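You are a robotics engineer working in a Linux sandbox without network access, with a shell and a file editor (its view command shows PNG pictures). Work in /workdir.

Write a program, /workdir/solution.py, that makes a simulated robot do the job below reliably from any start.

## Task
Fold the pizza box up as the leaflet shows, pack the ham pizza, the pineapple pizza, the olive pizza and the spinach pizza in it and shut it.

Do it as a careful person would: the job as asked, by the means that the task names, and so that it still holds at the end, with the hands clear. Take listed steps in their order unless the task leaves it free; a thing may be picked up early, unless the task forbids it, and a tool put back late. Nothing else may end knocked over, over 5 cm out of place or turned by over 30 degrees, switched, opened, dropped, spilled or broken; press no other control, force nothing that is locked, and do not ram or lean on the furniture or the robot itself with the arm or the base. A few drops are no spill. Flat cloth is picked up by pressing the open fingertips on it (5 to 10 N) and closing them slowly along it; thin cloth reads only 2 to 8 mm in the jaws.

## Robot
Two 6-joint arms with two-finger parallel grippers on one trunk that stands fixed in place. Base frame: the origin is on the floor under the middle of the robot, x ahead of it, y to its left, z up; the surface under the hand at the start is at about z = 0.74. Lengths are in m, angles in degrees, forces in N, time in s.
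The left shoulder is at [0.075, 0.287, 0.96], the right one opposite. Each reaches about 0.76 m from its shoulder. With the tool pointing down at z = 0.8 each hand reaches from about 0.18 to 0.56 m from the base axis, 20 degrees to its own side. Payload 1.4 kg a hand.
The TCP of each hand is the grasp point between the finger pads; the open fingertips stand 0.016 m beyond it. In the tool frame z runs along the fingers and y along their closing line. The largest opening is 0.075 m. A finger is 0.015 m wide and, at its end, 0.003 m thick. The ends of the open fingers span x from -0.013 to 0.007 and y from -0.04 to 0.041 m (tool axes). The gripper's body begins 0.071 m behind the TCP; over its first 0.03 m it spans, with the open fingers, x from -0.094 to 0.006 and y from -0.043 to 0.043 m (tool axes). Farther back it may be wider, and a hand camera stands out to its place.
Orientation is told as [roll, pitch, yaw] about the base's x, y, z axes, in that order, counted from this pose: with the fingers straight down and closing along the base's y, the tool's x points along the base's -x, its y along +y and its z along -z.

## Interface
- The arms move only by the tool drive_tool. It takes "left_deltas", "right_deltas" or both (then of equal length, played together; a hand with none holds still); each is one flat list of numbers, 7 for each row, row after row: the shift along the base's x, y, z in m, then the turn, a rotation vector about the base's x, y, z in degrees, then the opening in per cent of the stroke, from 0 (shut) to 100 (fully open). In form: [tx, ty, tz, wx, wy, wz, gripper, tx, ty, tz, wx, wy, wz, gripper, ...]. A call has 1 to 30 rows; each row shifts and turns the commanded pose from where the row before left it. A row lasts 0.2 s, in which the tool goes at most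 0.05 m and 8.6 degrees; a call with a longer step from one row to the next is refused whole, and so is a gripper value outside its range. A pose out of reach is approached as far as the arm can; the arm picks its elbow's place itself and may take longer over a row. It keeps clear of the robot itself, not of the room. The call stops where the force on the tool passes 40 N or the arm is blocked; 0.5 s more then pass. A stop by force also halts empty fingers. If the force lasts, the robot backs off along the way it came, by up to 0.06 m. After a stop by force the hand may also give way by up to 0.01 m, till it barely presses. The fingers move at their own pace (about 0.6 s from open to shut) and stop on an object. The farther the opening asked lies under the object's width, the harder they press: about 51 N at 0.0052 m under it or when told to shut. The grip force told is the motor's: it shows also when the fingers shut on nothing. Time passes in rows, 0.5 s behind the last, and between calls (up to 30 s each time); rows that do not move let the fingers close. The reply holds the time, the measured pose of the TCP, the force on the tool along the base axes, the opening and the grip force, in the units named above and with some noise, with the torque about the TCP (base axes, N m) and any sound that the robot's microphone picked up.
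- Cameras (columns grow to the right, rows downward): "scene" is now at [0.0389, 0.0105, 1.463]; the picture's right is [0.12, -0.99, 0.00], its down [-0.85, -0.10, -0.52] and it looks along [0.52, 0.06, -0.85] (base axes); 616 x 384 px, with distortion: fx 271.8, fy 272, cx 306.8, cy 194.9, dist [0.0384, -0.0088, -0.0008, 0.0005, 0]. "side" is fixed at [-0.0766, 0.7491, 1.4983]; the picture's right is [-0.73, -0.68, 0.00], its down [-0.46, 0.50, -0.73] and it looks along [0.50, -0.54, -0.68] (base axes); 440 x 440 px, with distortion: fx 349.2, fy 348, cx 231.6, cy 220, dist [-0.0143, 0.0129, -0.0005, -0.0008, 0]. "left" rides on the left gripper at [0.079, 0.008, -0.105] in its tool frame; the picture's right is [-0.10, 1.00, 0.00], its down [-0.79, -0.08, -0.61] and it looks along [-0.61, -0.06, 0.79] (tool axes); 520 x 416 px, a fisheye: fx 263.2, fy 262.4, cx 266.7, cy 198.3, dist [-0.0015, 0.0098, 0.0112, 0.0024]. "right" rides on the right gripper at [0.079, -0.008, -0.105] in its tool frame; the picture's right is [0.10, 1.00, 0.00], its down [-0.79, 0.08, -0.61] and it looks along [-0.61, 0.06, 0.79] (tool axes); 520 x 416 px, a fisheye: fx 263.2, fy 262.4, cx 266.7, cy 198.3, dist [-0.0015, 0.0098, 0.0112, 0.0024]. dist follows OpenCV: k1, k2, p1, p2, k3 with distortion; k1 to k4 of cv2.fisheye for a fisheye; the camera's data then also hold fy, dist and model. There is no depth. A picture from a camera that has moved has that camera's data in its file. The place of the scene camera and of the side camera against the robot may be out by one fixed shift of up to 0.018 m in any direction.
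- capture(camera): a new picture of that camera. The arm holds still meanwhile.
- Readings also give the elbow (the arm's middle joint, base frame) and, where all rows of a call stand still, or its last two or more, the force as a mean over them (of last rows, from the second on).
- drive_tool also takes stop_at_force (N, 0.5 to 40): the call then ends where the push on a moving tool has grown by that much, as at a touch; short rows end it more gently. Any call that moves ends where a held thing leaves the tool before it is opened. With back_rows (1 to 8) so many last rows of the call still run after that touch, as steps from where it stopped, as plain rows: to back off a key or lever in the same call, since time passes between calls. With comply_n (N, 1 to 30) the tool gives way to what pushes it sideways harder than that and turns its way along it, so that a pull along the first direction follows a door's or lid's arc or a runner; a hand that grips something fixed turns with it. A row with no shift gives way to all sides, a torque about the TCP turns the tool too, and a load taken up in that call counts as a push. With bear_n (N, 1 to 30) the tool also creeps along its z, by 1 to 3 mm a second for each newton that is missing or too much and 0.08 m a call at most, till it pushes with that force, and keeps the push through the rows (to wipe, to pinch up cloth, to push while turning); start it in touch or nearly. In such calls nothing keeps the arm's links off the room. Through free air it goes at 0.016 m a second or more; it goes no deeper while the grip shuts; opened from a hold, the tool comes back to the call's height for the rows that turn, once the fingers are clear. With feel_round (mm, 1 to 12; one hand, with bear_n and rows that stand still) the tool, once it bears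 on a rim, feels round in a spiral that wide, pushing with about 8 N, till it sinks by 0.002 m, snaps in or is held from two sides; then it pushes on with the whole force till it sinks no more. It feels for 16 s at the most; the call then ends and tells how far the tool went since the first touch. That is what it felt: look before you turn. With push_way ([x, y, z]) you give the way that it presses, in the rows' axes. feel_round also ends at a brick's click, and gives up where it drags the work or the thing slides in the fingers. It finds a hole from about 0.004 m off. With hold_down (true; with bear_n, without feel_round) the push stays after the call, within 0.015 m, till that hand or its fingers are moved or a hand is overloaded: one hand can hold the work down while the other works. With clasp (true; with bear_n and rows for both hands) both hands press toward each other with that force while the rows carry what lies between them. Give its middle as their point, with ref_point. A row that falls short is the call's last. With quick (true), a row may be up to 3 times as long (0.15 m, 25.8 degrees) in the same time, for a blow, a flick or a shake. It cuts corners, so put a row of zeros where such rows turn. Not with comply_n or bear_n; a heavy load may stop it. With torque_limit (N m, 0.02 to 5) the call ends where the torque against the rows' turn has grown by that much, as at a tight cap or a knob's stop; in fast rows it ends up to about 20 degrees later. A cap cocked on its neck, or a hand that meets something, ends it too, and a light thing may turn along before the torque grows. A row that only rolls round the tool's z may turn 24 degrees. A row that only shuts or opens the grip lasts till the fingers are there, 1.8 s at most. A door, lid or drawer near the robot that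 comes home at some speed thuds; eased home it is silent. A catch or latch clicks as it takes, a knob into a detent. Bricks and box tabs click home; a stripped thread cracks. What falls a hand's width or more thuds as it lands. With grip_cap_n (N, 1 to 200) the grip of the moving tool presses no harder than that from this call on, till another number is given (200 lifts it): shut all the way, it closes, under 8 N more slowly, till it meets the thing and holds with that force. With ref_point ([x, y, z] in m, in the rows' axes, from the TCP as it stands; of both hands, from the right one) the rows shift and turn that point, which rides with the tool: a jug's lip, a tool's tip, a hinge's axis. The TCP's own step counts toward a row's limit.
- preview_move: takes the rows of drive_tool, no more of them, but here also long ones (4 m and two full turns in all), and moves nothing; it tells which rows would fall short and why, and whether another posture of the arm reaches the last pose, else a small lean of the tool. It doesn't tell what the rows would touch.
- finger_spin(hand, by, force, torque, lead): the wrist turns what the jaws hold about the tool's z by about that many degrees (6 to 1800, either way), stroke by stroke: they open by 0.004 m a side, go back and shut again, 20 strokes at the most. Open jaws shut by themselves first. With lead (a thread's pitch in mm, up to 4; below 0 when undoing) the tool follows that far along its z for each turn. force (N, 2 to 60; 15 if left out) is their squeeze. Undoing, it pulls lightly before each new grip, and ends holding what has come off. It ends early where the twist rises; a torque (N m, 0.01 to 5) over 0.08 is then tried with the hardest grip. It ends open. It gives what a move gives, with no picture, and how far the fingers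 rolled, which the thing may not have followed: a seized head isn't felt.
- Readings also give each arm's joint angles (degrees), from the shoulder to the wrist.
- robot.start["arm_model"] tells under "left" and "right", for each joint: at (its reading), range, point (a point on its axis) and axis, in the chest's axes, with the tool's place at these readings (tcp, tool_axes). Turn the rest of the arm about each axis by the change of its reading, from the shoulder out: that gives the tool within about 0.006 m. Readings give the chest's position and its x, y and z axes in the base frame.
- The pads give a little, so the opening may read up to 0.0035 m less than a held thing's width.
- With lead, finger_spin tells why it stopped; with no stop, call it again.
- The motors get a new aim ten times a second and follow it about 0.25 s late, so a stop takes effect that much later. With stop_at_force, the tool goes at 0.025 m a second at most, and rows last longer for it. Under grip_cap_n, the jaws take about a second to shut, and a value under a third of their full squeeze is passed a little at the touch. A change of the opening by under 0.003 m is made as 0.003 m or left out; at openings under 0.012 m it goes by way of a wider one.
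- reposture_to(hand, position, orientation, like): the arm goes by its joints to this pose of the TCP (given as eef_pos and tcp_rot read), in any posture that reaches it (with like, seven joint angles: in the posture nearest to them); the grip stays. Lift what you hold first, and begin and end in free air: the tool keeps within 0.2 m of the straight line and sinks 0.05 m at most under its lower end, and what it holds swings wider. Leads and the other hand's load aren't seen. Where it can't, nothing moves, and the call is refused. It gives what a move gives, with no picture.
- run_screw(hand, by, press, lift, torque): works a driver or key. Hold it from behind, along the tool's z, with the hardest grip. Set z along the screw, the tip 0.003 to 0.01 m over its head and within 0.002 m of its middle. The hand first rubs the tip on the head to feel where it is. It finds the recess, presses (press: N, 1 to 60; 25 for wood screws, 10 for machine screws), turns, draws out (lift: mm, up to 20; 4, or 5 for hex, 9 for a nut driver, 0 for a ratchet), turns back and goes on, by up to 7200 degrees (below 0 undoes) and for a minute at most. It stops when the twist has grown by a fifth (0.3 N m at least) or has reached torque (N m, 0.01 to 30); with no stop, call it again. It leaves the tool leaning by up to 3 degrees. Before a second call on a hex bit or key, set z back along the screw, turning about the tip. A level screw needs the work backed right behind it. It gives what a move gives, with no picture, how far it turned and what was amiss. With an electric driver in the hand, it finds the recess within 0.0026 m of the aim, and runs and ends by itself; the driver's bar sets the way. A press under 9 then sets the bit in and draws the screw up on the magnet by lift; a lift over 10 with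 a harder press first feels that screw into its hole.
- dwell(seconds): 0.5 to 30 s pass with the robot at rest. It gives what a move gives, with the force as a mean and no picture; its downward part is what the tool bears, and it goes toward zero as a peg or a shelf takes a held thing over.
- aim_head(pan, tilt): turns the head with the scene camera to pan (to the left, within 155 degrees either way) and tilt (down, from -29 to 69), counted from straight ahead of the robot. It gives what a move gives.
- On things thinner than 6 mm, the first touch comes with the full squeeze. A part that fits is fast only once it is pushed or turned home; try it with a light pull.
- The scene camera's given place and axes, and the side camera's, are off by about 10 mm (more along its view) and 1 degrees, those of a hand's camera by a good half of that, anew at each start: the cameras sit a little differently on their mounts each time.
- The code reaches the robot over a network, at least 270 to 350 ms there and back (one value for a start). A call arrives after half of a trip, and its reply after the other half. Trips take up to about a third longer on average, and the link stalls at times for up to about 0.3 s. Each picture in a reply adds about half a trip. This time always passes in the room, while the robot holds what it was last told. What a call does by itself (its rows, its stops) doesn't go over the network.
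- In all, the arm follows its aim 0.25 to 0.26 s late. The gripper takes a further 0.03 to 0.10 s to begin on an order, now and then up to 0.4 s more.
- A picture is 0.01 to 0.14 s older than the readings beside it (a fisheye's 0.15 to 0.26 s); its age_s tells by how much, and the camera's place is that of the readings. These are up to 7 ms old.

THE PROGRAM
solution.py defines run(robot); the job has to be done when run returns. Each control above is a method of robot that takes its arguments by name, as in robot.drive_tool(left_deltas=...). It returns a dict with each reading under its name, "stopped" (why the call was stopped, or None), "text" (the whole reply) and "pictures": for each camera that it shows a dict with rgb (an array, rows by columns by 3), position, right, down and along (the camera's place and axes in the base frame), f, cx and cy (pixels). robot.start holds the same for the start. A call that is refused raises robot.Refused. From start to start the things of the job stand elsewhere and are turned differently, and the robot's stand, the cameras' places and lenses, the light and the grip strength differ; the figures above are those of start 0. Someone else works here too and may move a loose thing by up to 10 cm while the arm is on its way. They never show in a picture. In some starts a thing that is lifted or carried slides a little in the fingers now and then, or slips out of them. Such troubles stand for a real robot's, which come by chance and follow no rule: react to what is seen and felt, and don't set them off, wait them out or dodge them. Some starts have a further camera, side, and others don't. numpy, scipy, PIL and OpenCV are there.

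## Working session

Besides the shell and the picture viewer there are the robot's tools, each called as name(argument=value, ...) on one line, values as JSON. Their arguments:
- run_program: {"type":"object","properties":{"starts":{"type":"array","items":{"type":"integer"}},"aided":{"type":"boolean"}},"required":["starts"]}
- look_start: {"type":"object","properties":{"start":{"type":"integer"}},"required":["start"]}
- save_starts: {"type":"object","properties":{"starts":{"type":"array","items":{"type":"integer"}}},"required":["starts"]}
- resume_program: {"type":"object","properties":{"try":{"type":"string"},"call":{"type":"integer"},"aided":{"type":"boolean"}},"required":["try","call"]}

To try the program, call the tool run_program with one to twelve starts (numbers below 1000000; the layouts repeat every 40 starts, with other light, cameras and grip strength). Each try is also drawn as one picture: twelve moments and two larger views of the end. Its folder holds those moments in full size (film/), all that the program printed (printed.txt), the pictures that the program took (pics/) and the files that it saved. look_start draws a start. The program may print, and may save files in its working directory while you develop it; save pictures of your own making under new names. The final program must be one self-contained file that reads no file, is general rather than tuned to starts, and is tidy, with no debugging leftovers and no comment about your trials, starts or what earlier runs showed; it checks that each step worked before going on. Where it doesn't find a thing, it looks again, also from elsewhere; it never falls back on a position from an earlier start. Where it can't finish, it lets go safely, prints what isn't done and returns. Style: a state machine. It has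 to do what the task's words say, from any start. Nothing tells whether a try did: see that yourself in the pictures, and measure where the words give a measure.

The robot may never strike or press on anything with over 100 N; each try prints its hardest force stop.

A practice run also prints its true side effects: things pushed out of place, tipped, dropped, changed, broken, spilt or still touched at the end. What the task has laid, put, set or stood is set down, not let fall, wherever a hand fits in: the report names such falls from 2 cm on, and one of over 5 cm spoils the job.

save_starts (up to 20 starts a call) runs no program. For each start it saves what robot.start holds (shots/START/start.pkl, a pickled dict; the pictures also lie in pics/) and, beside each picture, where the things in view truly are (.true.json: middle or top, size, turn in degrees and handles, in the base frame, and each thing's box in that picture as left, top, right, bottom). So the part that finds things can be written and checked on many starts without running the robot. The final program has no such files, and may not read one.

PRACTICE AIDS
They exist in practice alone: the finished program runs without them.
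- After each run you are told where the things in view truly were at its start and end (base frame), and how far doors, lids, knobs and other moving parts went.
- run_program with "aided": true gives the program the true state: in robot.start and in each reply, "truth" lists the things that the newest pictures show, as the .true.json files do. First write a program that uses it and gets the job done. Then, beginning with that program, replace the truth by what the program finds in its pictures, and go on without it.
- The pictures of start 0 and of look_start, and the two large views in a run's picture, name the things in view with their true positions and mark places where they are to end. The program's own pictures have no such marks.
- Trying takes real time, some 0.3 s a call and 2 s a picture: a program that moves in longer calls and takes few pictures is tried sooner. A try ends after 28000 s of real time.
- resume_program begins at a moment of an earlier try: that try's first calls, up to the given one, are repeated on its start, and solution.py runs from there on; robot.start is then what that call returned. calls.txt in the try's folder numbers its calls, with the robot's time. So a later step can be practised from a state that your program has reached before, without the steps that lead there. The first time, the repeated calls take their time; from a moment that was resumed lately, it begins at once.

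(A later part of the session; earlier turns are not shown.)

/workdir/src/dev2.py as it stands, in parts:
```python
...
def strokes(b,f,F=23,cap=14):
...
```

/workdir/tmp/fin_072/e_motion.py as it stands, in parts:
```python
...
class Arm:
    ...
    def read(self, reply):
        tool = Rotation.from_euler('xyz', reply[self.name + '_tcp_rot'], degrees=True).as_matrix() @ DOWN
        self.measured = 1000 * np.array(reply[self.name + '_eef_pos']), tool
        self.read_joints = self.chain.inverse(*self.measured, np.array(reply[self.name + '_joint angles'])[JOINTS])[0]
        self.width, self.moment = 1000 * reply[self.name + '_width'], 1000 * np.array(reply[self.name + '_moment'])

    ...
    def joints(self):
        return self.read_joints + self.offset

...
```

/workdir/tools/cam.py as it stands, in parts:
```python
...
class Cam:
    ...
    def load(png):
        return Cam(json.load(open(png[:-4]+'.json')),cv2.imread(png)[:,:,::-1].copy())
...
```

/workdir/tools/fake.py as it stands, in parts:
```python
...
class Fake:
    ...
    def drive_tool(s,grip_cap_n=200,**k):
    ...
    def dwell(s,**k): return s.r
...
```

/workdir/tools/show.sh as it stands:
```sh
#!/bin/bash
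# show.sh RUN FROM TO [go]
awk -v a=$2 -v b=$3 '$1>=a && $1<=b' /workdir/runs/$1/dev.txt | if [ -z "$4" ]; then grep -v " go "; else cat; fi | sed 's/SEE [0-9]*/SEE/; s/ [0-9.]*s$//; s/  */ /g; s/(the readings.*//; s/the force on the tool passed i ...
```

```bash
cd /workdir && cat > tools/strokes.py <<'E'
"""Per-panel sequence of true angles at each look, with box shift."""
import sys,re,glob,pickle,numpy as np
sys.path.insert(0,'/workdir')
NAMES=['floor','left side','right side','left front ear','right front ear','left back ear','right back ear','front wall','wall top','inner wall','back wall','lid','left wing','right wing','flap']
run=sys.argv[1]; want=sys.argv[2:]
for d in sorted(glob.glob(f'/workdir/runs/{run}_start*'),key=lambda d:int(d.split('start')[1])):
    st,looks=pickle.load(open(d+'/looks.pkl','rb'))
    log=open(d+'/dev.txt').read().splitlines()
    see={int(l.split()[0]):l for l in log if ' SEE ' in l}
    stops=[int(l.split()[0]) for l in log if '!! stopped' in l and 'held thing' not in l]
    out={};prev=None
    for L in looks:
        p=L['panel']
        if p in want and (prev is None or L['n']!=prev['n']):
            k=NAMES.index(p)+2; a=L['truth'][k]; s=''
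            if prev is not None and prev['panel']==p:
                sh=np.linalg.norm(L['truth'][:2]-prev['truth'][:2])
                if sh>7: s+='(%d)'%sh
            if prev is not None and any(prev['n']<x<L['n'] for x in stops): s+='!'
            m=re.search(r'a=(-?\d+)',see.get(L['n'],'')); e=''
            if not m: e='?'
            elif abs(int(m[1])-a)>5: e='[%s]'%m[1]
            out.setdefault(p,[]).append(s+'%d'%round(a)+e+('@%d'%L['n'] if p not in out else ''))
        prev=L
    for p in want:
        if p in out: print(d.split('start')[1].rjust(2),p[:7].ljust(7),' '.join(out[p]))
E
python3 tools/strokes.py 072 'left side' 'right side'; python3 tools/strokes.py 072 'inner wall';python3 tools/strokes.py 072 'front wall'
```

```text
 0 left si 0 15 33 85 86
 0 right s 0 12 32[27] (21)54 85 86
 2 left si 0 14 32 (14)84 86
 2 right s 0 14 28 39 (19)84 85
 5 left si 0 13 31 (26)48 86
 5 right s 0 14 30 73 86 86
 7 left si 0 13 29 (22)45 45 85
 7 right s 0 0 0 0 0 0 0 0 0
 9 left si 0 11 26 30 (22)49 86
 9 right s 0 0 (9)12 (7)29 (8)37 (11)84 86 86
13 left si 0 13 33 (12)83 83
13 right s 0 13
18 left si 0 13 29 (17)50 85 86
18 right s 0 0 0 14 33 (26)50 86 86
21 left si 0 14 29 41 85 85
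21 right s 0 0 0 0 0 0 0 0 13 13 (11)29 (20)32 (25)54 85 86
26 left si 0 13 29 (20)52 85 86
26 right s 0 14 32 (10)84 85
30 left si 0 14 28 32 (24)46 85 85 86
30 right s 0 0 0 0 0 0 2 2 (7)14 32 (20)55 85 85
33 left si 0 13 32 (20)50 86 86
33 right s 0 13 32 (18)57 86 87
37 left si 0 3 14 (8)28 (15)50 85 86
37 right s 0 13 30 (22)50 85 86
 0 inner w 0 5 (10)14 26 36 81 93
 2 inner w 0 5 9 12[7] (12)20 28 34 (9)88
 5 inner w 0 6 9 13 (11)20 30 (15)88
 7 inner w 0 (8)7 10 27 40 93
 9 inner w 0 2 5 6 7 9 (21)14 (14)21 30 30 45 93[99]
13 inner w 0 6 18 31 (18)81[74] 93[99]
18 inner w 0 6[0] 9[3] 13 24 36[29] 88
21 inner w 0 4 8 (9)17[11] 28 44 93
26 inner w 0 5 8 11 23 31 (14)79 93[100]
30 inner w 0 5 17 35 81[87]
33 inner w 0 4 8[1] 13[5] 16[7] (14)22[9] 38[33] 93
37 inner w 0 4 7 15 24 44 93
 0 front w 0[8] (10)-1[44] -1? -1[49] (20)1[45] 1? 1
 2 front w 0[12] -1? -1 13[20] 26 26[34] 53
 5 front w 0[12] 14[22] (9)27 27 90
 7 front w 0[11] (8)0 0[22] (10)0[21] -1 0[20] 0 0[18] -1 0 0[18] 1[13] 1
 9 front w 0 7 22[34] 22[30] 34
13 front w 0 0 0 -1[40] 0? 0 0
18 front w 0 11 30 29 29 52 (22)89
21 front w 0[14] (11)-1 10 29 29[21] 33[26] 33[25] (13)90
26 front w 0 0 0 0 1[7] -1[46] -1? -1 1
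30 front w 0 0 0[16] (7)0 0 0 0 0 0 0 (7)0 0 0 0 0 0 0 0 0 0
33 front w 0 9 28[39] 28 53 53
37 front w 0? 0[17] (13)-1 8[16] 26[35] 26[32] 52 (18)89
```

```bash
cd /workdir && python3 tools/strokes.py 072 'left wing'; python3 tools/strokes.py 072 'right wing';python3 tools/strokes.py 072 'flap'
```

```text
 0 left wi 0 15[21] 33 94
 2 left wi 1 16 39 98
 5 left wi 0 3 14 33 86 101 100
 7 left wi 0 14 30 (8)45 76 96
 9 left wi 0 13 25 34 78 96 95
13 left wi 0 15 33 77[83] 98
18 left wi 1 14 30 (7)45 79 81
21 left wi 0? 0 16 33 75 102
26 left wi 0 13 29 (7)42 75 99
30 left wi 0 1 14 28 49 95 95
33 left wi 0 14 33 (9)44 80 97
37 left wi 0 16 29 32 36 77 84
 0 right w 0 14 31 (10)43 78 94
 2 right w 0 16 31 33 (7)33 34 (7)35 (8)36 (8)42
 5 right w 1[6] 1[7] 1[7] 1 16 32 (8)35[46] (8)42 (7)78 78 96
 7 right w 0 (7)15 32[25] (8)42 90
 9 right w 0[6] 0[8] 0[6] 0 15 (10)25[19] (9)29[19] (7)33 (12)47 100
13 right w 1 15 32 (11)33 (12)36 (12)42 (9)78 84 90
18 right w 0 14 31 (9)35 (9)42 79 93
21 right w 0 14 29 (9)33 (12)35 (16)50 89
26 right w 0 18 35 (9)42 94
30 right w 0 15 32 (10)40 (9)78 98
33 right w 0 16 40 78 96
37 right w 0 0 3 3 3 3 3 3 3
 0 flap    0 13
 5 flap    0 12 (14)24 (17)28 (23)36 76
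 7 flap    0 1 10
 9 flap    1 1 0 0 8 9 9 10 11
18 flap    0 0 14
21 flap    0 13 (12)22 (11)26 (12)30 51 95
26 flap    1 14
30 flap    0 17 32
33 flap    1 9
```

```bash
cd /workdir && sed -n '75,76p' runs/072_start7/calls.txt | cut -c1-900; for s in 5 9 13 30 26; do echo == $s; grep -B4 "!! stopped.*limit" runs/072_start$s/dev.txt | head -$([ $s = 13 ] && echo 12 || echo 5) | sed 's/(the readings.*//; s/the force on the tool passed its limit at//' | cut -c1-100; done
```

```text
75 165.8 s drive_tool
76 167.1 s drive_tool
== 5
33 do L[-13 79 9] e[-1 1 1] F[5 2 -1] w75/0 |  
34 do L[-11 99 2] e[2 4 2] F[-1 -1 -6] w75/0 |  
35 do L[-10 99 1] e[2 4 -1] F[-2 -4 -15] w75/0 |  
35 LEVEL 2.4 0.39
36 !! stopped in row 12 (left hand):  40 N (the reading
== 9
44 go L[0 74 68] e[-1 -2 -1] F[-1 1 -2] w74/0 |  
45 do L[1 75 28] e[0 -1 -2] F[0 1 -2] w74/0 |  
46 do L[-1 77 11] e[-2 0 3] F[-1 1 -3] w74/0 |  
47 do L[2 74 2] e[1 3 -1] F[0 -4 -14] w74/0 |  
48 !! stopped in row 19 (left hand):  40 N (the reading
== 13
93 do L[-24 -104 3] e[1 -4 3] F[-1 2 -6] w75/0 |  
94 do L[-25 -102 1] e[1 -2 -1] F[-2 6 -17] w75/0 |  
95 do L[-25 -103 0] e[1 -3 -2] F[4 -1 -23] w75/0 |  
95 LEVEL 3.1 0.80
96 !! stopped in row 12 (left hand):  40 N (the reading
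--
116 go L[-28 -74 71] e[-2 2 -2] F[-1 -1 -3] w72/0 |  
117 do L[-28 -75 31] e[-2 2 -3] F[-2 0 -2] w72/0 |  
118 do L[-28 -77 10] e[-1 0 2] F[0 0 -3] w72/0 |  
119 do L[-28 -76 2] e[-2 -4 -1] F[0 5 -14] w75/0 |  
120 !! stopped in row 13 (left hand):  40 N (the reading
--
== 30
172 do L[10 -77 10] e[-1 1 2] F[0 -1 -2] w75/0 |  
173 do L[12 -96 4] e[1 -2 4] F[-1 0 -5] w75/0 |  
174 do L[13 -96 1] e[3 -1 -1] F[-1 4 -19] w75/0 |  
174 LEVEL 2.4 0.50
175 !! stopped in row 12 (left hand):  40 N (the reading
== 26
224 go R[98 -92 92] e[-11 -7 -13] F[2 0 4] w75/0 |  
226 SEE 226 right right back ear sh 0.75 0.78 a=0 err [33.2 -6.5 -1.3] lbe+4 8.8s
227 go R[140 -131 76] e[-4 -2 -4] F[-6 -4 2] w0/44 |  
228 do R[140 -130 15] e[-4 -1 5] F[0 0 -5] w0/44 |  
229 !! stopped in row 7 (right hand):  40 N (the reading
```

```bash
cd /workdir && cat > tools/lifts.py <<'E'
import sys,re,glob
for d in sorted(glob.glob(f'/workdir/runs/{sys.argv[1]}_start*'),key=lambda d:int(d.split('start')[1])):
    log=open(d+'/dev.txt').read().splitlines(); way=''; out={}
    for i,l in enumerate(log):
        if 'ARRANGE' in l: way=' '.join(l.split()[3:-2])
        if 'LEVEL' in l:
            a=log[i-1]; b=log[i+1]
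            if 'held thing' in b: b=log[i+2]
            F=re.search(r'F\[(.*?)\]',a)[1].split()[2]; w=re.search(r' w(\d+)/(\d+)',b); ang=b.split('|')[-1]
            m=re.search(r'(ls|rs|iw|fw|lw|rw|flap)=(\d+)',ang)
            out.setdefault(way,[]).append('%s/%s F%s w%s>%s'%(l.split()[2],l.split()[3][1:],F[1:],w[1] if w else '!',m[2] if m else '-'))
    for k,v in out.items():
        if any(p in k for p in sys.argv[2:]): print(d.split('start')[1].rjust(2),k[:3]+k[-7:],' | '.join(v[:5]))
E
python3 tools/lifts.py 072 side; python3 tools/lifts.py 072 wing flap
```

```text
 0 lef side 0 2.4/.64 F18 w56>39
 0 rig side 0 3.1/.90 F24 w45>12
 2 lef side 1 2.4/.44 F18 w57>39
 2 rig side 0 2.4/.44 F18 w57>38
 5 lef side 0 2.4/.39 F15 w!>-
 5 rig side 2 2.4/.61 F18 w57>39
 7 lef side 0 2.4/.48 F15 w31>13
 7 rig side 2 2.4/.45 F20 w12>- | 2.4/.61 F18 w40>- | 3.1/.74 F24 w0>- | 2.4/.39 F18 w40>- | 3.1/.60 F23 w41>-
 9 lef side 2 2.4/.58 F17 w51>34
 9 rig side 2 2.4/.49 F17 w0>- | 2.4/.40 F18 w48>32
13 lef side 0 2.4/.45 F14 w48>13
13 rig side 0 3.1/.80 F23 w!>-
18 lef side 3 2.4/.47 F15 w54>37
18 rig side 2 2.4/.44 F20 w37>- | 2.4/.62 F19 w38>- | 3.1/.78 F24 w43>14
21 lef side 0 2.4/.53 F16 w37>14
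21 rig side 2 2.4/.43 F20 w32>- | 2.4/.54 F20 w31>- | 2.4/.38 F18 w35>- | 2.4/.63 F18 w39>- | 2.4/.58 F18 w34>-
26 lef side 0 2.4/.50 F18 w55>36
26 rig side 0 2.4/.35 F18 w52>14
30 lef side 2 2.4/.45 F18 w55>37
30 rig side 2 2.4/.58 F19 w38>- | 2.4/.54 F18 w41>- | 2.4/.46 F18 w38>- | 2.4/.33 F19 w28>- | 2.4/.50 F19 w!>-
33 lef side 0 2.4/.48 F17 w39>13
33 rig side 0 2.4/.48 F17 w50>18
37 lef side 3 3.8/.52 F24 w36>3 | 2.4/.44 F15 w49>38
37 rig side 2 2.4/.56 F17 w55>37
 0 lef wing 0 2.4/.51 F17 w47>40
 0 rig wing 0 3.1/.75 F24 w38>86
 0 flaflap 2 3.1/.69 F17 w46>38
 2 lef wing 1 2.4/.50 F14 w49>42
 2 rig wing 0 3.1/.48 F26 w51>42
 5 lef wing 1 2.4/.40 F16 w23>3 | 3.1/.39 F18 w44>36
 5 rig wing 0 2.4/.36 F20 w50>41
 5 flaflap 2 2.6/.34 F15 w35>12
 7 lef wing 0 2.4/.40 F18 w46>38
 7 rig wing 1 3.1/.71 F24 w45>24
 7 flaflap 2 4.5/.31 F20 w16>- | 3.1/.47 F19 w28>10
 9 lef wing 1 2.4/.50 F15 w37>32
 9 rig wing 0 3.1/.64 F20 w31>15
 9 flaflap 2 4.1/.91 F16 w10>- | 3.6/.87 F16 w24>- | 4.1/.93 F17 w13>- | 3.1/.39 F17 w30>8
13 lef wing 0 2.4/.44 F16 w49>40
13 rig wing 0 3.1/.75 F23 w31>15
18 lef wing 0 2.4/.48 F19 w48>40
18 rig wing 2 2.4/.40 F18 w48>38
18 flaflap 2 3.6/.38 F17 w9>- | 2.4/.83 F11 w46>14
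21 lef wing 0 2.4/.39 F15 w46>41
21 rig wing 0 3.6/.73 F23 w26>14
21 flaflap 2 2.6/.33 F13 w32>13
26 lef wing 1 2.4/.39 F15 w40>35
26 rig wing 0 2.4/.75 F15 w54>44
26 flaflap 2 3.5/.04 F14 w43>36
30 lef wing 2 2.4/.56 F14 w22>- | 2.4/.53 F17 w44>37
30 rig wing 1 3.1/.47 F22 w49>41
30 flaflap 2 3.1/.50 F21 w51>43
33 lef wing 0 2.4/.63 F18 w48>39
33 rig wing 0 2.4/.40 F18 w47>40
33 flaflap 1 3.1/.72 F18 w24>9
37 lef wing 0 2.4/.44 F19 w47>41
37 rig wing 2 3.8/.46 F24 w26>- | 3.1/.66 F24 w26>3
```

```bash
cd /workdir && python3 - <<'E'
import pickle,numpy as np
np.set_printoptions(precision=1,suppress=True,linewidth=200)
for run,ns in (('072_start7',(115,116,117,129,130)),('072_start21',(95,96,108,109)),('072_start37',range(100,135))):
    J=pickle.load(open(f'runs/{run}/joints.pkl','rb'))
    log={int(l.split()[0]):l for l in open(f'runs/{run}/dev.txt') if 'LEVEL' in l}
    for j in J:
        if j['n'] in ns and (run!='072_start37' or j['n'] in log or j['n']-1 in log): print(run[4:],j['n'],j['rows'],'want',j['wanted'],'read-want',j['read']-j['wanted'],'sent-read',j['sent']-j['read'])
E
grep -n "^11[5-8] " runs/072_start7/calls.txt; python3 -c "
import pickle;s=pickle.load(open('/workdir/shots/7/start.pkl','rb'));print(s['arm_model']['left']['range'])"; grep "offset left" runs/072_start*/dev.txt | cut -c10-90
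```

```text
start7 115 2 want [ 33.8  43.4 102.4  44.8  88.5  30.5] read-want [-0.3 -0.9 -0.   0.1 -1.1 -0.2] sent-read [ 0.2  2.   0.6 -0.7  1.8 -0.4]
start7 116 6 want [ 33.8  42.9 102.3  45.3  88.5  30.5] read-want [-0.3 -0.7  0.6 -1.4 -0.8 -0.2] sent-read [-0.4  4.4  1.9 -6.2  6.5 -1.2]
start7 117 12 want [ 18.7  36.8 115.6  31.8  61.2  12.9] read-want [-0.8 -0.3  1.3 -2.3  3.7 -2.9] sent-read [-0.   3.5  1.4 -4.5  8.2 -1.6]
start7 129 6 want [ 33.9  43.  100.8  46.5  88.3  30.7] read-want [-0.3 -0.1  1.  -1.7 -0.8 -0.5] sent-read [-0.5  3.9  1.5 -5.8  6.4 -0.9]
start7 130 12 want [ 19.   36.7 114.4  32.6  61.1  13.4] read-want [ 0.2  0.1  0.8 -1.5  2.6 -1. ] sent-read [-1.   3.2  1.9 -5.1  9.3 -3.5]
start21 95 6 want [45.1 57.7 72.1 58.2 87.6 36.9] read-want [-0.2  0.3 -0.5 -0.6  0.4  0.1] sent-read [-0.7  5.   3.7 -6.   6.2 -1.6]
start21 96 12 want [33.8 45.1 98.3 31.9 61.8 25. ] read-want [-0.1  0.2  0.5 -1.   3.6 -1.4] sent-read [-0.8  4.6  3.3 -1.6  9.  -3.1]
start21 108 6 want [44.8 58.  71.2 58.6 87.5 37.3] read-want [-0.3  0.1  0.1 -0.7  0.2 -0. ] sent-read [-0.6  5.1  3.1 -5.9  6.4 -1.4]
start21 109 12 want [33.7 45.1 97.9 31.8 61.8 25.5] read-want [-0.3  0.1  0.9 -0.8  3.5 -1.5] sent-read [-0.6  4.7  2.9 -1.6  9.1 -2.9]
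115:115 260.1 s drive_tool
116:116 262.1 s drive_tool
117:117 266.7 s drive_tool
118:118 269.6 s drive_tool
[[-148.0, 173.0], [-88.0, 118.0], [0.0, 0.0], [2.0, 175.0], [-88.0, 88.0], [2.0, 178.0], [-118.0, 118.0]]
start0/dev.txt:23 offset left [-0.  -0.3  0.4 -0.5  1.1  0.7] [-2.2  0.8  4.4  0.
start13/dev.txt:23 offset left [-0.2 -0.   0.7  2.9  1.3  2.8] [-2.3 -6.5 -0.1 -0
start18/dev.txt:23 offset left [-0.  -0.4  0.3 -2.2 -0.1  0. ] [-1.5 -0.6  0.8 -0
start2/dev.txt:23 offset left [-0.5 -0.3  1.2  3.2 -0.6 -0.6] [ 1.6 -0.8 -0.7 -0.
start21/dev.txt:23 offset left [-0.3 -0.5  0.6 -0.5 -0.7 -0.1] [-4.  -1.8 -7.  -0
start26/dev.txt:23 offset left [-0.1 -0.1  0.2  1.8  1.5  0.4] [  9.9   1.8 -12.3
start30/dev.txt:23 offset left [ 0.1  0.  -0.1  0.9  1.9 -3.2] [-1.6 -1.   8.2 -0
start33/dev.txt:23 offset left [ 0.7 -1.   0.7 -3.7  1.3  1. ] [ 2.2  2.9 -2.8 -0
start37/dev.txt:23 offset left [-0.  -0.1  0.1 -0.6  0.9  0.6] [ 1.   1.8  4.5 -0
start5/dev.txt:23 offset left [-0.2 -0.7  1.1 -0.4 -2.4  0.5] [ 1.2 -1.1  3.2 -0.
start7/dev.txt:23 offset left [ 0.7 -1.   0.9 -2.   0.5 -1.4] [ 0.2 -4.1 -6.7  0.
start9/dev.txt:23 offset left [ 0.1 -0.4  1.   1.6  0.9  1.1] [ 3.9 -0.1 -0.2 -0.
```

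```bash
cd /workdir && f() { a=$(grep -n "== $2" runs/072_start$1/dev.txt | head -1 | cut -d: -f2 | cut -d' ' -f1); tools/show.sh 072_start$1 $a $((a+$3)) | grep -v "CHECK" | cut -c1-100; }; echo 0; f 0 INNER_WALL 24; echo 21;  f 21 INNER_WALL 50
```

```text
0
471 SEE left inner wall sh 0.89 0.90 a=92 err [2.5 6.4 1.1] ls+4 lfe+10 lbe-4 lw+5
471 == INNER_WALL 1064s [450 133 12] ls=82 lfe=82 wt=3 iw=93
472 ARRANGE Hook front wall 0 room 10
478 SEE left front wall sh 0.82 0.71 a=8 err [1.7 8.2 1.1] ls+5 lfe+11 lbe-6 fw+8 iw+4 lw+5
480 do L[-81 23 27] e[-3 5 -3] F[0 -2 -4] w73/0 | 
481 do L[-79 18 8] e[0 0 0] F[-1 0 -2] w73/0 | 
482 do L[-77 20 4] e[-2 0 1] F[6 -1 -14] w73/0 | 
484 do L[-71 18 3] e[4 -1 0] F[9 -2 -24] w53/0 | 
485 do L[-54 8 97] e[9 -9 7] F[1 -2 3] w74/0 | 440 132 12 wt=0 iw=75
491 SEE left front wall sh 0.85 0.72 a=44 err [1.5 9.2 0.8] ls+6 lfe+11 lbe-6 fw+45 iw+21 lw+5
491 == FRONT_WALL 1104s [440 132 12] wt=0 iw=75
492 ARRANGE FrontWall 0 room 19
21
550 SEE left inner wall sh 0.87 0.97 a=92 err [ 1.3 -3.4 0.3] ls+4 lw+59
550 == INNER_WALL 1170s [452 130 13] ls=82 lfe=81 wt=4 iw=93
551 ARRANGE Hook front wall 0 room 11
557 SEE left front wall sh 0.86 0.74 a=14 err [ 0.5 -1.1 -0.2] ls+5 lfe+4 fw+15 lw+59
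559 do L[-82 15 34] e[-2 4 -3] F[-1 -1 -3] w73/0 | 
560 do L[-82 14 7] e[-2 2 -1] F[-1 0 -3] w73/0 | 
561 do L[-78 13 3] e[0 -1 0] F[2 1 -11] w73/0 | 455 129 14 
563 do L[-72 14 2] e[5 0 -1] F[6 -1 -24] w55/0 | 
564 do L[-55 2 97] e[9 -7 7] F[-1 -2 2] w75/0 | 441 129 13 wt=2 iw=75
570 SEE left front wall sh 0.83 0.71 a=-3 err [ 1.4 -0.9 0.1] ls+5 lfe+4 wt+11 iw+8 lw+59
572 do L[-88 14 15] e[-3 4 -3] F[-1 -2 -3] w75/0 | 
573 do L[-86 11 8] e[0 0 0] F[-1 1 -2] w75/0 | 
574 do L[-104 11 4] e[-1 -1 5] F[8 -4 -8] w75/0 | 
575 do L[-105 14 3] e[-2 1 1] F[4 2 -15] w75/0 | 
575 LEVEL 2.4 0.57
576 do L[-88 13 3] e[-5 2 0] F[7 -1 -22] w52/14 | 443 129 13 fw=30 wt=8 iw=102
577 do L[-74 3 97] e[9 -8 7] F[1 -1 2] w73/0 | fw=10 wt=4 iw=93
583 SEE left front wall sh 0.89 0.84 a=13 err [ 0.7 -2.7 0.2] ls+4 lfe+4 fw+4 wt+9 iw-6 lw+60
585 do L[-83 13 32] e[-3 4 -4] F[-2 0 -4] w73/0 | 
586 do L[-82 11 8] e[-2 2 0] F[0 0 -3] w73/0 | 
587 do L[-77 9 3] e[0 -1 0] F[4 0 -10] w73/0 | 445 129 14 
589 do L[-78 11 2] e[0 0 -1] F[10 -2 -23] w57/4 | rs=84 lfe=83 fw=56 wt=7 iw=96
590 do L[-68 3 98] e[10 -8 8] F[0 -2 2] w73/0 | fw=29 wt=5 iw=93
596 SEE left front wall sh 0.92 0.88 a=27 err [ 0.4 -1.3 -0.8] ls+5 wt+12 iw-9 lw+61
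598 do L[-77 17 45] e[-2 5 -4] F[1 -3 -2] w73/0 | 
599 do L[-76 12 9] e[-1 0 1] F[0 0 -4] w73/0 | 
600 do L[-67 6 4] e[8 -6 1] F[2 0 -10] w73/0 | 450 130 14 
```

```bash
cd /workdir && f() { a=$(grep -n "== $2" runs/072_start$1/dev.txt | head -1 | cut -d: -f2 | cut -d' ' -f1); tools/show.sh 072_start$1 $((a+$3)) $((a+$4)) | grep -v "CHECK" | cut -c1-100; }; echo 5; f 5 FRONT_WALL 6 48; echo 2;  f 2 FRONT_WALL 6 32; echo 33; f 33 FRONT_WALL 18 46
```

```text
5
523 SEE left front wall sh 0.90 0.83 a=30 err [1.2 8.6 1.4] ls+3 rfe+6 fw+3
525 do R[-2 -24 16] e[0 0 4] F[13 6 -3] w0/45 | 
526 do R[-2 -28 -1] e[0 -7 -4] F[8 5 -18] w0/45 | 
528 do L[-137 50 11] e[0 -2 -1] F[4 -2 -4] w73/0 | 
529 do L[-122 55 11] e[-1 3 -1] F[4 -3 -3] w73/1 | 
530 do L[-112 52 23] e[2 -1 3] F[3 -1 6] w73/1 | fw=42
531 do L[-109 52 26] e[-1 -1 0] F[3 3 4] w73/1 | fw=46
532 do L[-106 53 25] e[-4 0 -3] F[6 2 -4] w73/2 | fw=49
533 do L[-102 51 28] e[1 6 -1] F[5 0 7] w73/2 | 437 120 7 fw=57
534 do L[-98 52 30] e[1 5 1] F[10 -3 -2] w73/3 | 440 121 6 lfe=86 rfe=86 fw=69
535 do L[-92 52 32] e[4 5 3] F[10 -6 -1] w73/2 | lfe=88 rfe=88 fw=80
536 do L[-93 46 32] e[4 -1 3] F[1 -1 -6] w50/1 | fw=83
537 do L[-96 42 32] e[1 -5 3] F[3 -2 4] w41/1 | fw=76 iw=103
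538 do L[-93 41 31] e[4 -6 3] F[4 -1 0] w37/2 | lfe=92 rfe=92 fw=81 iw=108
539 do L[-91 41 26] e[6 -6 -1] F[4 -2 -4] w29/1 | ls=88 rs=88 lfe=89 rfe=89 fw=86 wt=5 iw=127
540 do L[-90 42 27] e[7 -5 2] F[5 -1 -6] w24/1 | fw=89 iw=135
541 do L[-89 42 27] e[8 -5 5] F[4 0 -7] w20/5 | fw=90 wt=11 iw=139
542 do L[-90 42 26] e[7 -5 8] F[4 0 -13] w17/12 | wt=23 iw=135
543 do L[-80 46 1] e[11 -2 -2] F[0 1 -21] w23/35 | ls=90 rs=90
544 do R[0 -63 84] e[5 4 -4] F[-1 0 2] w0/45 | 
546 !! stopped in row 26 (left hand): the held thing left the tool; the commanded pose is now the
547 do L[-82 -64 53] e[1 -3 -1] F[-3 1 -35] w12/1 | 441 122 9 ls=88 rs=88 wt=70 iw=107
548 do L[-83 -64 53] e[0 -3 -1] F[-2 0 -34] w10/8 | wt=76 iw=105
549 !! CLICK CLICK
549 do L[-66 -59 141] e[2 0 -8] F[0 -1 3] w75/0 | 427 117 8 wt=82 iw=97
555 SEE left front wall sh 0.92 0.89 a=85 err [5.9 6.3 1.2] rs-4 lfe-5 fw-4 wt+10 iw-6
555 == LOCK 1219s [427 117 8] ls=89 rs=89 lfe=90 rfe=90 fw=90 wt=82 iw=97
556 CARRY [220. 140. 10.] [35. 94. 28.]
559 SEE left sh 0.93 err [7.4 8.3 1.3] lfe-5 fw-4 wt+10 iw-6
561 do L[34 105 17] e[-7 3 -11] F[-1 1 -2] w40/0 | 
562 do L[46 103 33] e[4 1 5] F[-1 0 2] w16/0 | 
563 do L[42 97 32] e[6 0 4] F[-6 0 -2] w3/20 | 217 137 9 
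564 do L[49 94 97] e[12 -3 4] F[0 -2 2] w27/0 | 
2
542 SEE left front wall sh 0.79 0.71 a=34 err [-1.7 21.2 3.9] ls+4 rfe+4 fw+9
544 do R[4 -12 20] e[5 0 8] F[2 1 -3] w0/42 | 
545 do R[0 -14 12] e[1 -6 9] F[5 4 -23] w0/42 | 457 46 9 
547 do L[-139 56 10] e[-2 -3 -6] F[3 -4 -3] w75/0 | 
548 do L[-125 59 13] e[-4 -1 -3] F[4 -3 -2] w75/0 | 
549 do L[-114 62 21] e[1 1 -2] F[2 0 4] w75/0 | fw=40
550 do L[-110 63 24] e[-1 2 -2] F[3 0 4] w75/0 | fw=46
551 do L[-108 64 25] e[-4 3 -4] F[5 0 1] w75/0 | 
552 do L[-103 66 27] e[-2 5 -2] F[8 -3 1] w75/0 | 459 47 9 fw=56
553 do L[-96 66 29] e[2 6 0] F[11 -6 -4] w75/0 | 461 48 8 lfe=87 fw=75
554 do L[-90 66 31] e[6 5 2] F[9 -6 -3] w75/0 | lfe=90 fw=90
555 do L[-95 58 28] e[4 0 -1] F[2 -1 -2] w49/1 | 463 49 7 fw=84 iw=93
556 do L[-95 56 28] e[2 -3 -1] F[2 -1 4] w42/4 | fw=82 iw=105
557 !! stopped in row 3 (left hand): the held thing left the tool; the commanded pose is now the 
559 do L[-96 55 30] e[1 -4 2] F[-1 4 3] w36/0 | ls=86 wt=4 iw=113
560 !! stopped in row 4 (left hand): the held thing left the tool; the commanded pose is now the 
562 do L[-95 55 29] e[2 -4 2] F[4 -4 -4] w28/1 | ls=88 rs=88 fw=86 iw=124
563 !! stopped in row 4 (left hand): the held thing left the tool; the commanded pose is now the 
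565 do L[-94 56 27] e[4 -3 2] F[5 -3 -6] w25/1 | fw=89 wt=6 iw=134
566 !! stopped in row 4 (left hand): the held thing left the tool; the commanded pose is now the 
33
585 SEE left front wall sh 0.89 0.79 a=32 err [11.2 -7.6 -1.4] lfe+3 rfe+7 fw+5
587 do R[8 -38 7] e[1 -2 -5] F[6 9 -3] w0/43 | 
588 do R[8 -38 -10] e[1 -7 -13] F[4 7 -15] w0/43 | 
590 do L[-121 51 13] e[2 3 -1] F[3 -1 -4] w75/0 | 
591 do L[-111 47 13] e[-4 0 -2] F[6 -1 -4] w75/0 | 
592 do L[-101 47 23] e[-1 0 1] F[2 -2 6] w75/0 | fw=44
593 do L[-96 47 23] e[-2 0 -3] F[8 0 -4] w75/0 | fw=47
594 do L[-93 47 24] e[-4 0 -4] F[5 -2 4] w75/0 | fw=50
595 do L[-88 47 28] e[-1 4 -1] F[9 -1 0] w75/0 | 451 148 -19 fw=61
596 do L[-78 46 32] e[5 3 3] F[10 -1 -2] w75/0 | 453 147 -20 rfe=89 fw=83
597 do L[-76 46 32] e[5 2 3] F[9 0 0] w75/0 | lfe=89 fw=87
598 do L[-78 38 35] e[5 -3 6] F[2 -1 -5] w51/1 | 455 147 -21 
599 do L[-79 39 31] e[3 -3 2] F[3 0 0] w43/0 | fw=82 iw=95
600 do L[-82 40 28] e[0 -1 0] F[4 0 -2] w37/0 | fw=79 iw=113
601 do L[-78 41 27] e[4 0 0] F[5 0 -4] w29/1 | ls=89 fw=85 wt=5 iw=126
602 !! stopped in row 4 (left hand): the held thing left the tool; the commanded pose is now the 
604 do L[-77 41 26] e[5 0 1] F[2 -1 -3] w25/2 | rs=89 fw=88 iw=134
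605 do L[-77 42 26] e[5 0 4] F[4 2 -7] w20/4 | fw=90 wt=10 iw=140
606 do L[-77 42 26] e[5 0 8] F[4 1 -13] w18/12 | wt=21 iw=136
607 do L[-73 42 3] e[3 0 0] F[1 0 -21] w18/0 | wt=49 iw=124
608 do R[3 -75 87] e[-1 2 0] F[-5 -8 1] w0/43 | 
610 do L[-74 -69 55] e[-1 1 1] F[1 -2 -35] w13/1 | wt=69 iw=108
611 do L[-75 -69 55] e[-2 1 1] F[1 -3 -34] w10/9 | wt=71
612 do L[-64 -69 150] e[7 0 1] F[0 -1 2] w75/0 | 452 147 -20 rs=88 lfe=86 rfe=86 fw=53 wt=35 iw=84
```

```bash
cd /workdir && tools/show.sh 072_start37 868 889 go | cut -c1-100; echo; tools/show.sh 072_start33 870 879 go| cut -c1-100; echo;  tools/show.sh 072_start9 1030 1043 go| cut -c1-100; grep -h "blocked" runs/072_start*/dev.txt | cut -c1-75
```

```text
868 do L[42 88 97] e[8 1 4] F[0 -1 3] w27/0 | 
869 go L[36 53 109] e[2 -4 -4] F[4 -2 1] w75/0 | 
871 SEE left sh 0.93 err [ 0.7 -3.7 -0.3] 
871 ARRANGE BackWall 0 room 23
872 go L[202 32 198] e[1 -3 -2] F[12 -4 4] w75/0 | 
874 SEE left back wall sh 0.97 0.97 a=-2 err [ 3.4 -0.9 -0.1] 
875 go R[-50 -87 81] e[-2 0 -1] F[0 0 -4] w0/29 | 
876 do R[-37 -51 11] e[1 0 -1] F[2 5 -2] w0/30 | 
877 do R[-39 -48 4] e[-3 -3 1] F[1 6 -16] w0/29 | 
878 go L[246 87 82] e[-3 -2 -4] F[13 -2 1] w40/0 | 
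879 do L[247 87 14] e[-2 -2 -5] F[1 -1 -2] w40/0 | 
882 do L[57 89 139] e[-1 1 -14] F[-1 0 -4] w0/34 | 
883 do L[175 83 140] e[6 -4 0] F[7 -3 1] w0/34 | lw=80
884 do L[124 88 180] e[8 -2 5] F[-5 2 -1] w30/0 | 
885 do R[-47 -81 90] e[1 8 3] F[-1 -6 0] w0/29 | 
886 go R[-82 -548 241] e[-1 -1 1] F[0 1 3] w75/0 | 
887 go L[204 34 197] e[1 -4 -3] F[12 -4 5] w75/0 | 
889 SEE left back wall sh 0.95 0.95 a=-2 err [ 3.7 0.8 -0.3] rw+3
889 SETBACK

870 SEE left sh 0.99 err [11.4 -5.5 -1.8] lw-3
870 ARRANGE BackWall 0 room 23
871 go L[206 31 199] e[-6 3 -1] F[11 -3 3] w75/0 | 
873 SEE left back wall sh 0.96 0.96 a=3 err [14.1 -0.7 -2. ] bw+4 lid-5
874 go R[-42 -85 80] e[-2 0 -2] F[0 1 -3] w0/42 | 
875 do R[-26 -50 13] e[2 -1 1] F[3 5 -3] w0/42 | 
876 do R[-30 -48 0] e[-2 -4 -3] F[3 6 -16] w0/42 | 
877 go L[245 85 88] e[-17 4 2] F[-2 0 -3] w40/0 | 
878 do L[253 84 12] e[-9 3 -8] F[2 0 -3] w40/0 | 
879 !! stopped in row 12 (left hand): the arm was blocked (hand on something outside); the comman
879 SETBACK

1030 do R[-38 -48 14] e[3 -2 2] F[4 4 -3] w0/39 | 
1031 do R[-43 -44 4] e[-3 -3 1] F[3 6 -17] w0/39 | 
1032 go L[244 108 86] e[3 6 0] F[12 -2 0] w40/0 | 
1033 do L[244 107 21] e[3 5 1] F[-1 1 -3] w40/0 | 
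1036 do L[46 101 144] e[-4 6 -9] F[0 -2 -3] w0/34 | 
1037 do L[163 95 139] e[2 -1 0] F[7 -2 1] w0/34 | lw=87
1038 do L[112 98 177] e[2 2 2] F[-5 2 0] w30/0 | 
1039 do R[-50 -76 86] e[3 9 0] F[-3 -5 1] w0/39 | 
1040 go R[-186 -534 241] e[0 1 1] F[0 -2 4] w75/0 | 
1041 go L[201 49 202] e[3 3 2] F[12 -6 5] w75/0 | 
1043 SEE left back wall sh 0.93 0.93 a=-2 err [ 1.1 -0.6 1.2] fw+22 iw+19 lw+11 flap+7
1043 SETBACK
471 !! stopped in row 7 (right hand): the arm was blocked (hand on somethin
571 !! stopped in row 11 (left hand): the arm was blocked; the commanded po
868 !! stopped in row 19 (left hand): the arm was blocked (hand on somethin
574 !! stopped in row 5 (left hand): the arm was blocked (hand on something
609 !! stopped in row 28 (left hand): the arm was blocked (hand on somethin
735 !! stopped in row 19 (left hand): the arm was blocked; the commanded po
847 !! stopped in row 10 (left hand): the arm was blocked (hand on somethin
990 !! stopped in row 18 (left hand): the arm was blocked; the commanded po
843 !! stopped in row 19 (left hand): the arm was blocked (hand on somethin
879 !! stopped in row 12 (left hand): the arm was blocked (hand on somethin
896 !! stopped in row 13 (left hand): the arm was blocked; the commanded po
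659 !! stopped in row 7 (right hand): the arm was blocked (hand on somethin
687 !! stopped in row 7 (right hand): the arm was blocked (hand on somethin
891 !! stopped in row 19 (left hand): the arm was blocked (hand on somethin
```

```bash
cd /workdir && python3 - <<'E'
import glob,re
for d in sorted(glob.glob('runs/072_start*'))[:12]:
    log=open(d+'/dev.txt').read().splitlines(); T={int(l.split()[0]):float(l.split()[1]) for l in open(d+'/calls.txt') if l[0].isdigit()}
    out=[]
    for i,l in enumerate(log):
        if 'CARRY' in l:
            dos=[x for x in log[i:i+12] if ' do L' in x]
            if len(dos)>2:
                n=int(dos[1].split()[0]); out.append(re.search(r' w(\d+/\d+)',dos[1])[1]+'@%.1f'%(T[n]-T[n-1]))
    print(d[9:],' '.join(out))
E
```

```text
start0 13/0@2.1 3/11@2.4 7/0@2.3 8/0@2.1 7/0@2.1 3/12@2.2 8/0@2.1 8/0@2.0
start13 13/0@2.4 13/0@2.2 16/0@2.2 20/0@2.2 16/0@2.2 13/0@2.2 13/0@2.4 16/0@2.1
start18 15/0@2.1 16/0@2.1 16/0@2.0 16/0@2.1 10/0@2.4 16/0@2.1 16/0@2.1
start2 13/0@2.2 16/0@2.1 16/0@2.1 13/0@2.3 16/0@2.0 13/0@2.2 16/0@2.0 16/0@2.2
start21 15/0@2.1 16/0@2.0 16/0@2.1 16/0@2.1
start26 16/0@2.1 16/0@2.1 16/0@2.1 16/0@2.1 16/0@2.1 16/0@2.0 16/0@2.0 15/0@2.2
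start30 13/0@2.2 16/0@2.1 10/0@2.4 2/56@2.9 16/0@2.1 16/0@2.1 16/0@2.1 14/0@2.1 16/0@2.1 16/0@2.0 16/0@2.1 13/0@2.2 10/0@2.4 16/0@2.0
start33 14/0@2.1 16/0@2.0 18/0@2.1 16/0@2.0 19/0@2.2 14/0@2.1 10/0@2.4 16/0@2.1 16/0@2.1
start37 17/0@2.2 13/0@2.3 16/0@2.1 16/0@2.1 16/0@2.1 15/0@2.1 17/0@2.1 13/0@2.2 16/0@2.2
start5 14/0@2.0 16/0@2.0 16/0@2.0 15/0@2.0 16/0@2.1 16/0@2.0 16/0@2.2
start7 16/0@2.1 16/0@2.0 16/0@2.1 16/0@2.0 16/0@2.0 13/0@2.1 16/0@2.1 13/0@2.1 16/0@2.0
start9 16/0@2.1 13/0@2.3 16/0@2.2 16/0@2.1 9/0@2.5 16/0@2.2 16/0@2.1 10/0@2.4
```

```bash
cd /workdir
cp solution.py tmp/sol_072.py; cat > solution.py <<'E'
import numpy as np
def run(robot):
    def go(rows,cap):
        r=robot.drive_tool(left_deltas=np.ravel(rows).tolist(),grip_cap_n=cap); return r
    t=[0]
    def line(tag,rows,cap,more=2):
        go([[0,0,0,0,0,0,100]],200); r0=robot.dwell(seconds=0.5)
        r=go(rows,cap); s='%s cap%g n%d: %.1fs w%.0f/%.0f'%(tag,cap,len(rows),r['clock']-r0['clock'],1000*r['left_width'],r['left_grasp_force'])
        for k in range(more):
            r=robot.dwell(seconds=0.5); s+=' | %.1f w%.0f'%(r['clock']-r0['clock'],1000*r['left_width'])
        print(s)
    z=lambda g,d=0:[0,0,d,0,0,0,g]
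    for cap in (30,20,12,5):
        line('pure0',[z(0)],cap,1)
        line('pure30',[z(30)],cap,1)
        line('mov0',[z(0,.001),z(0,-.001)],cap)
        line('mov30',[z(30,.001),z(30,-.001)],cap)
        line('mov0+still',[z(0,.001)]+[z(0)]*5,cap,1)
        line('mov30+still',[z(30,.001)]+[z(30)]*5,cap,1)
    line('ramp',[z(100-10*k,.001*(-1)**k) for k in range(1,9)],12,1)
    line('mov0',[z(0,.001),z(0,-.001)],200,1)
    go([z(0)],200); r0=robot.dwell(seconds=0.5); r=go([z(100,.001)],12); print('open',r['clock']-r0['clock'],r['left_width'])
    print(r['text'][:900])
E
```

```text
(no output)
```

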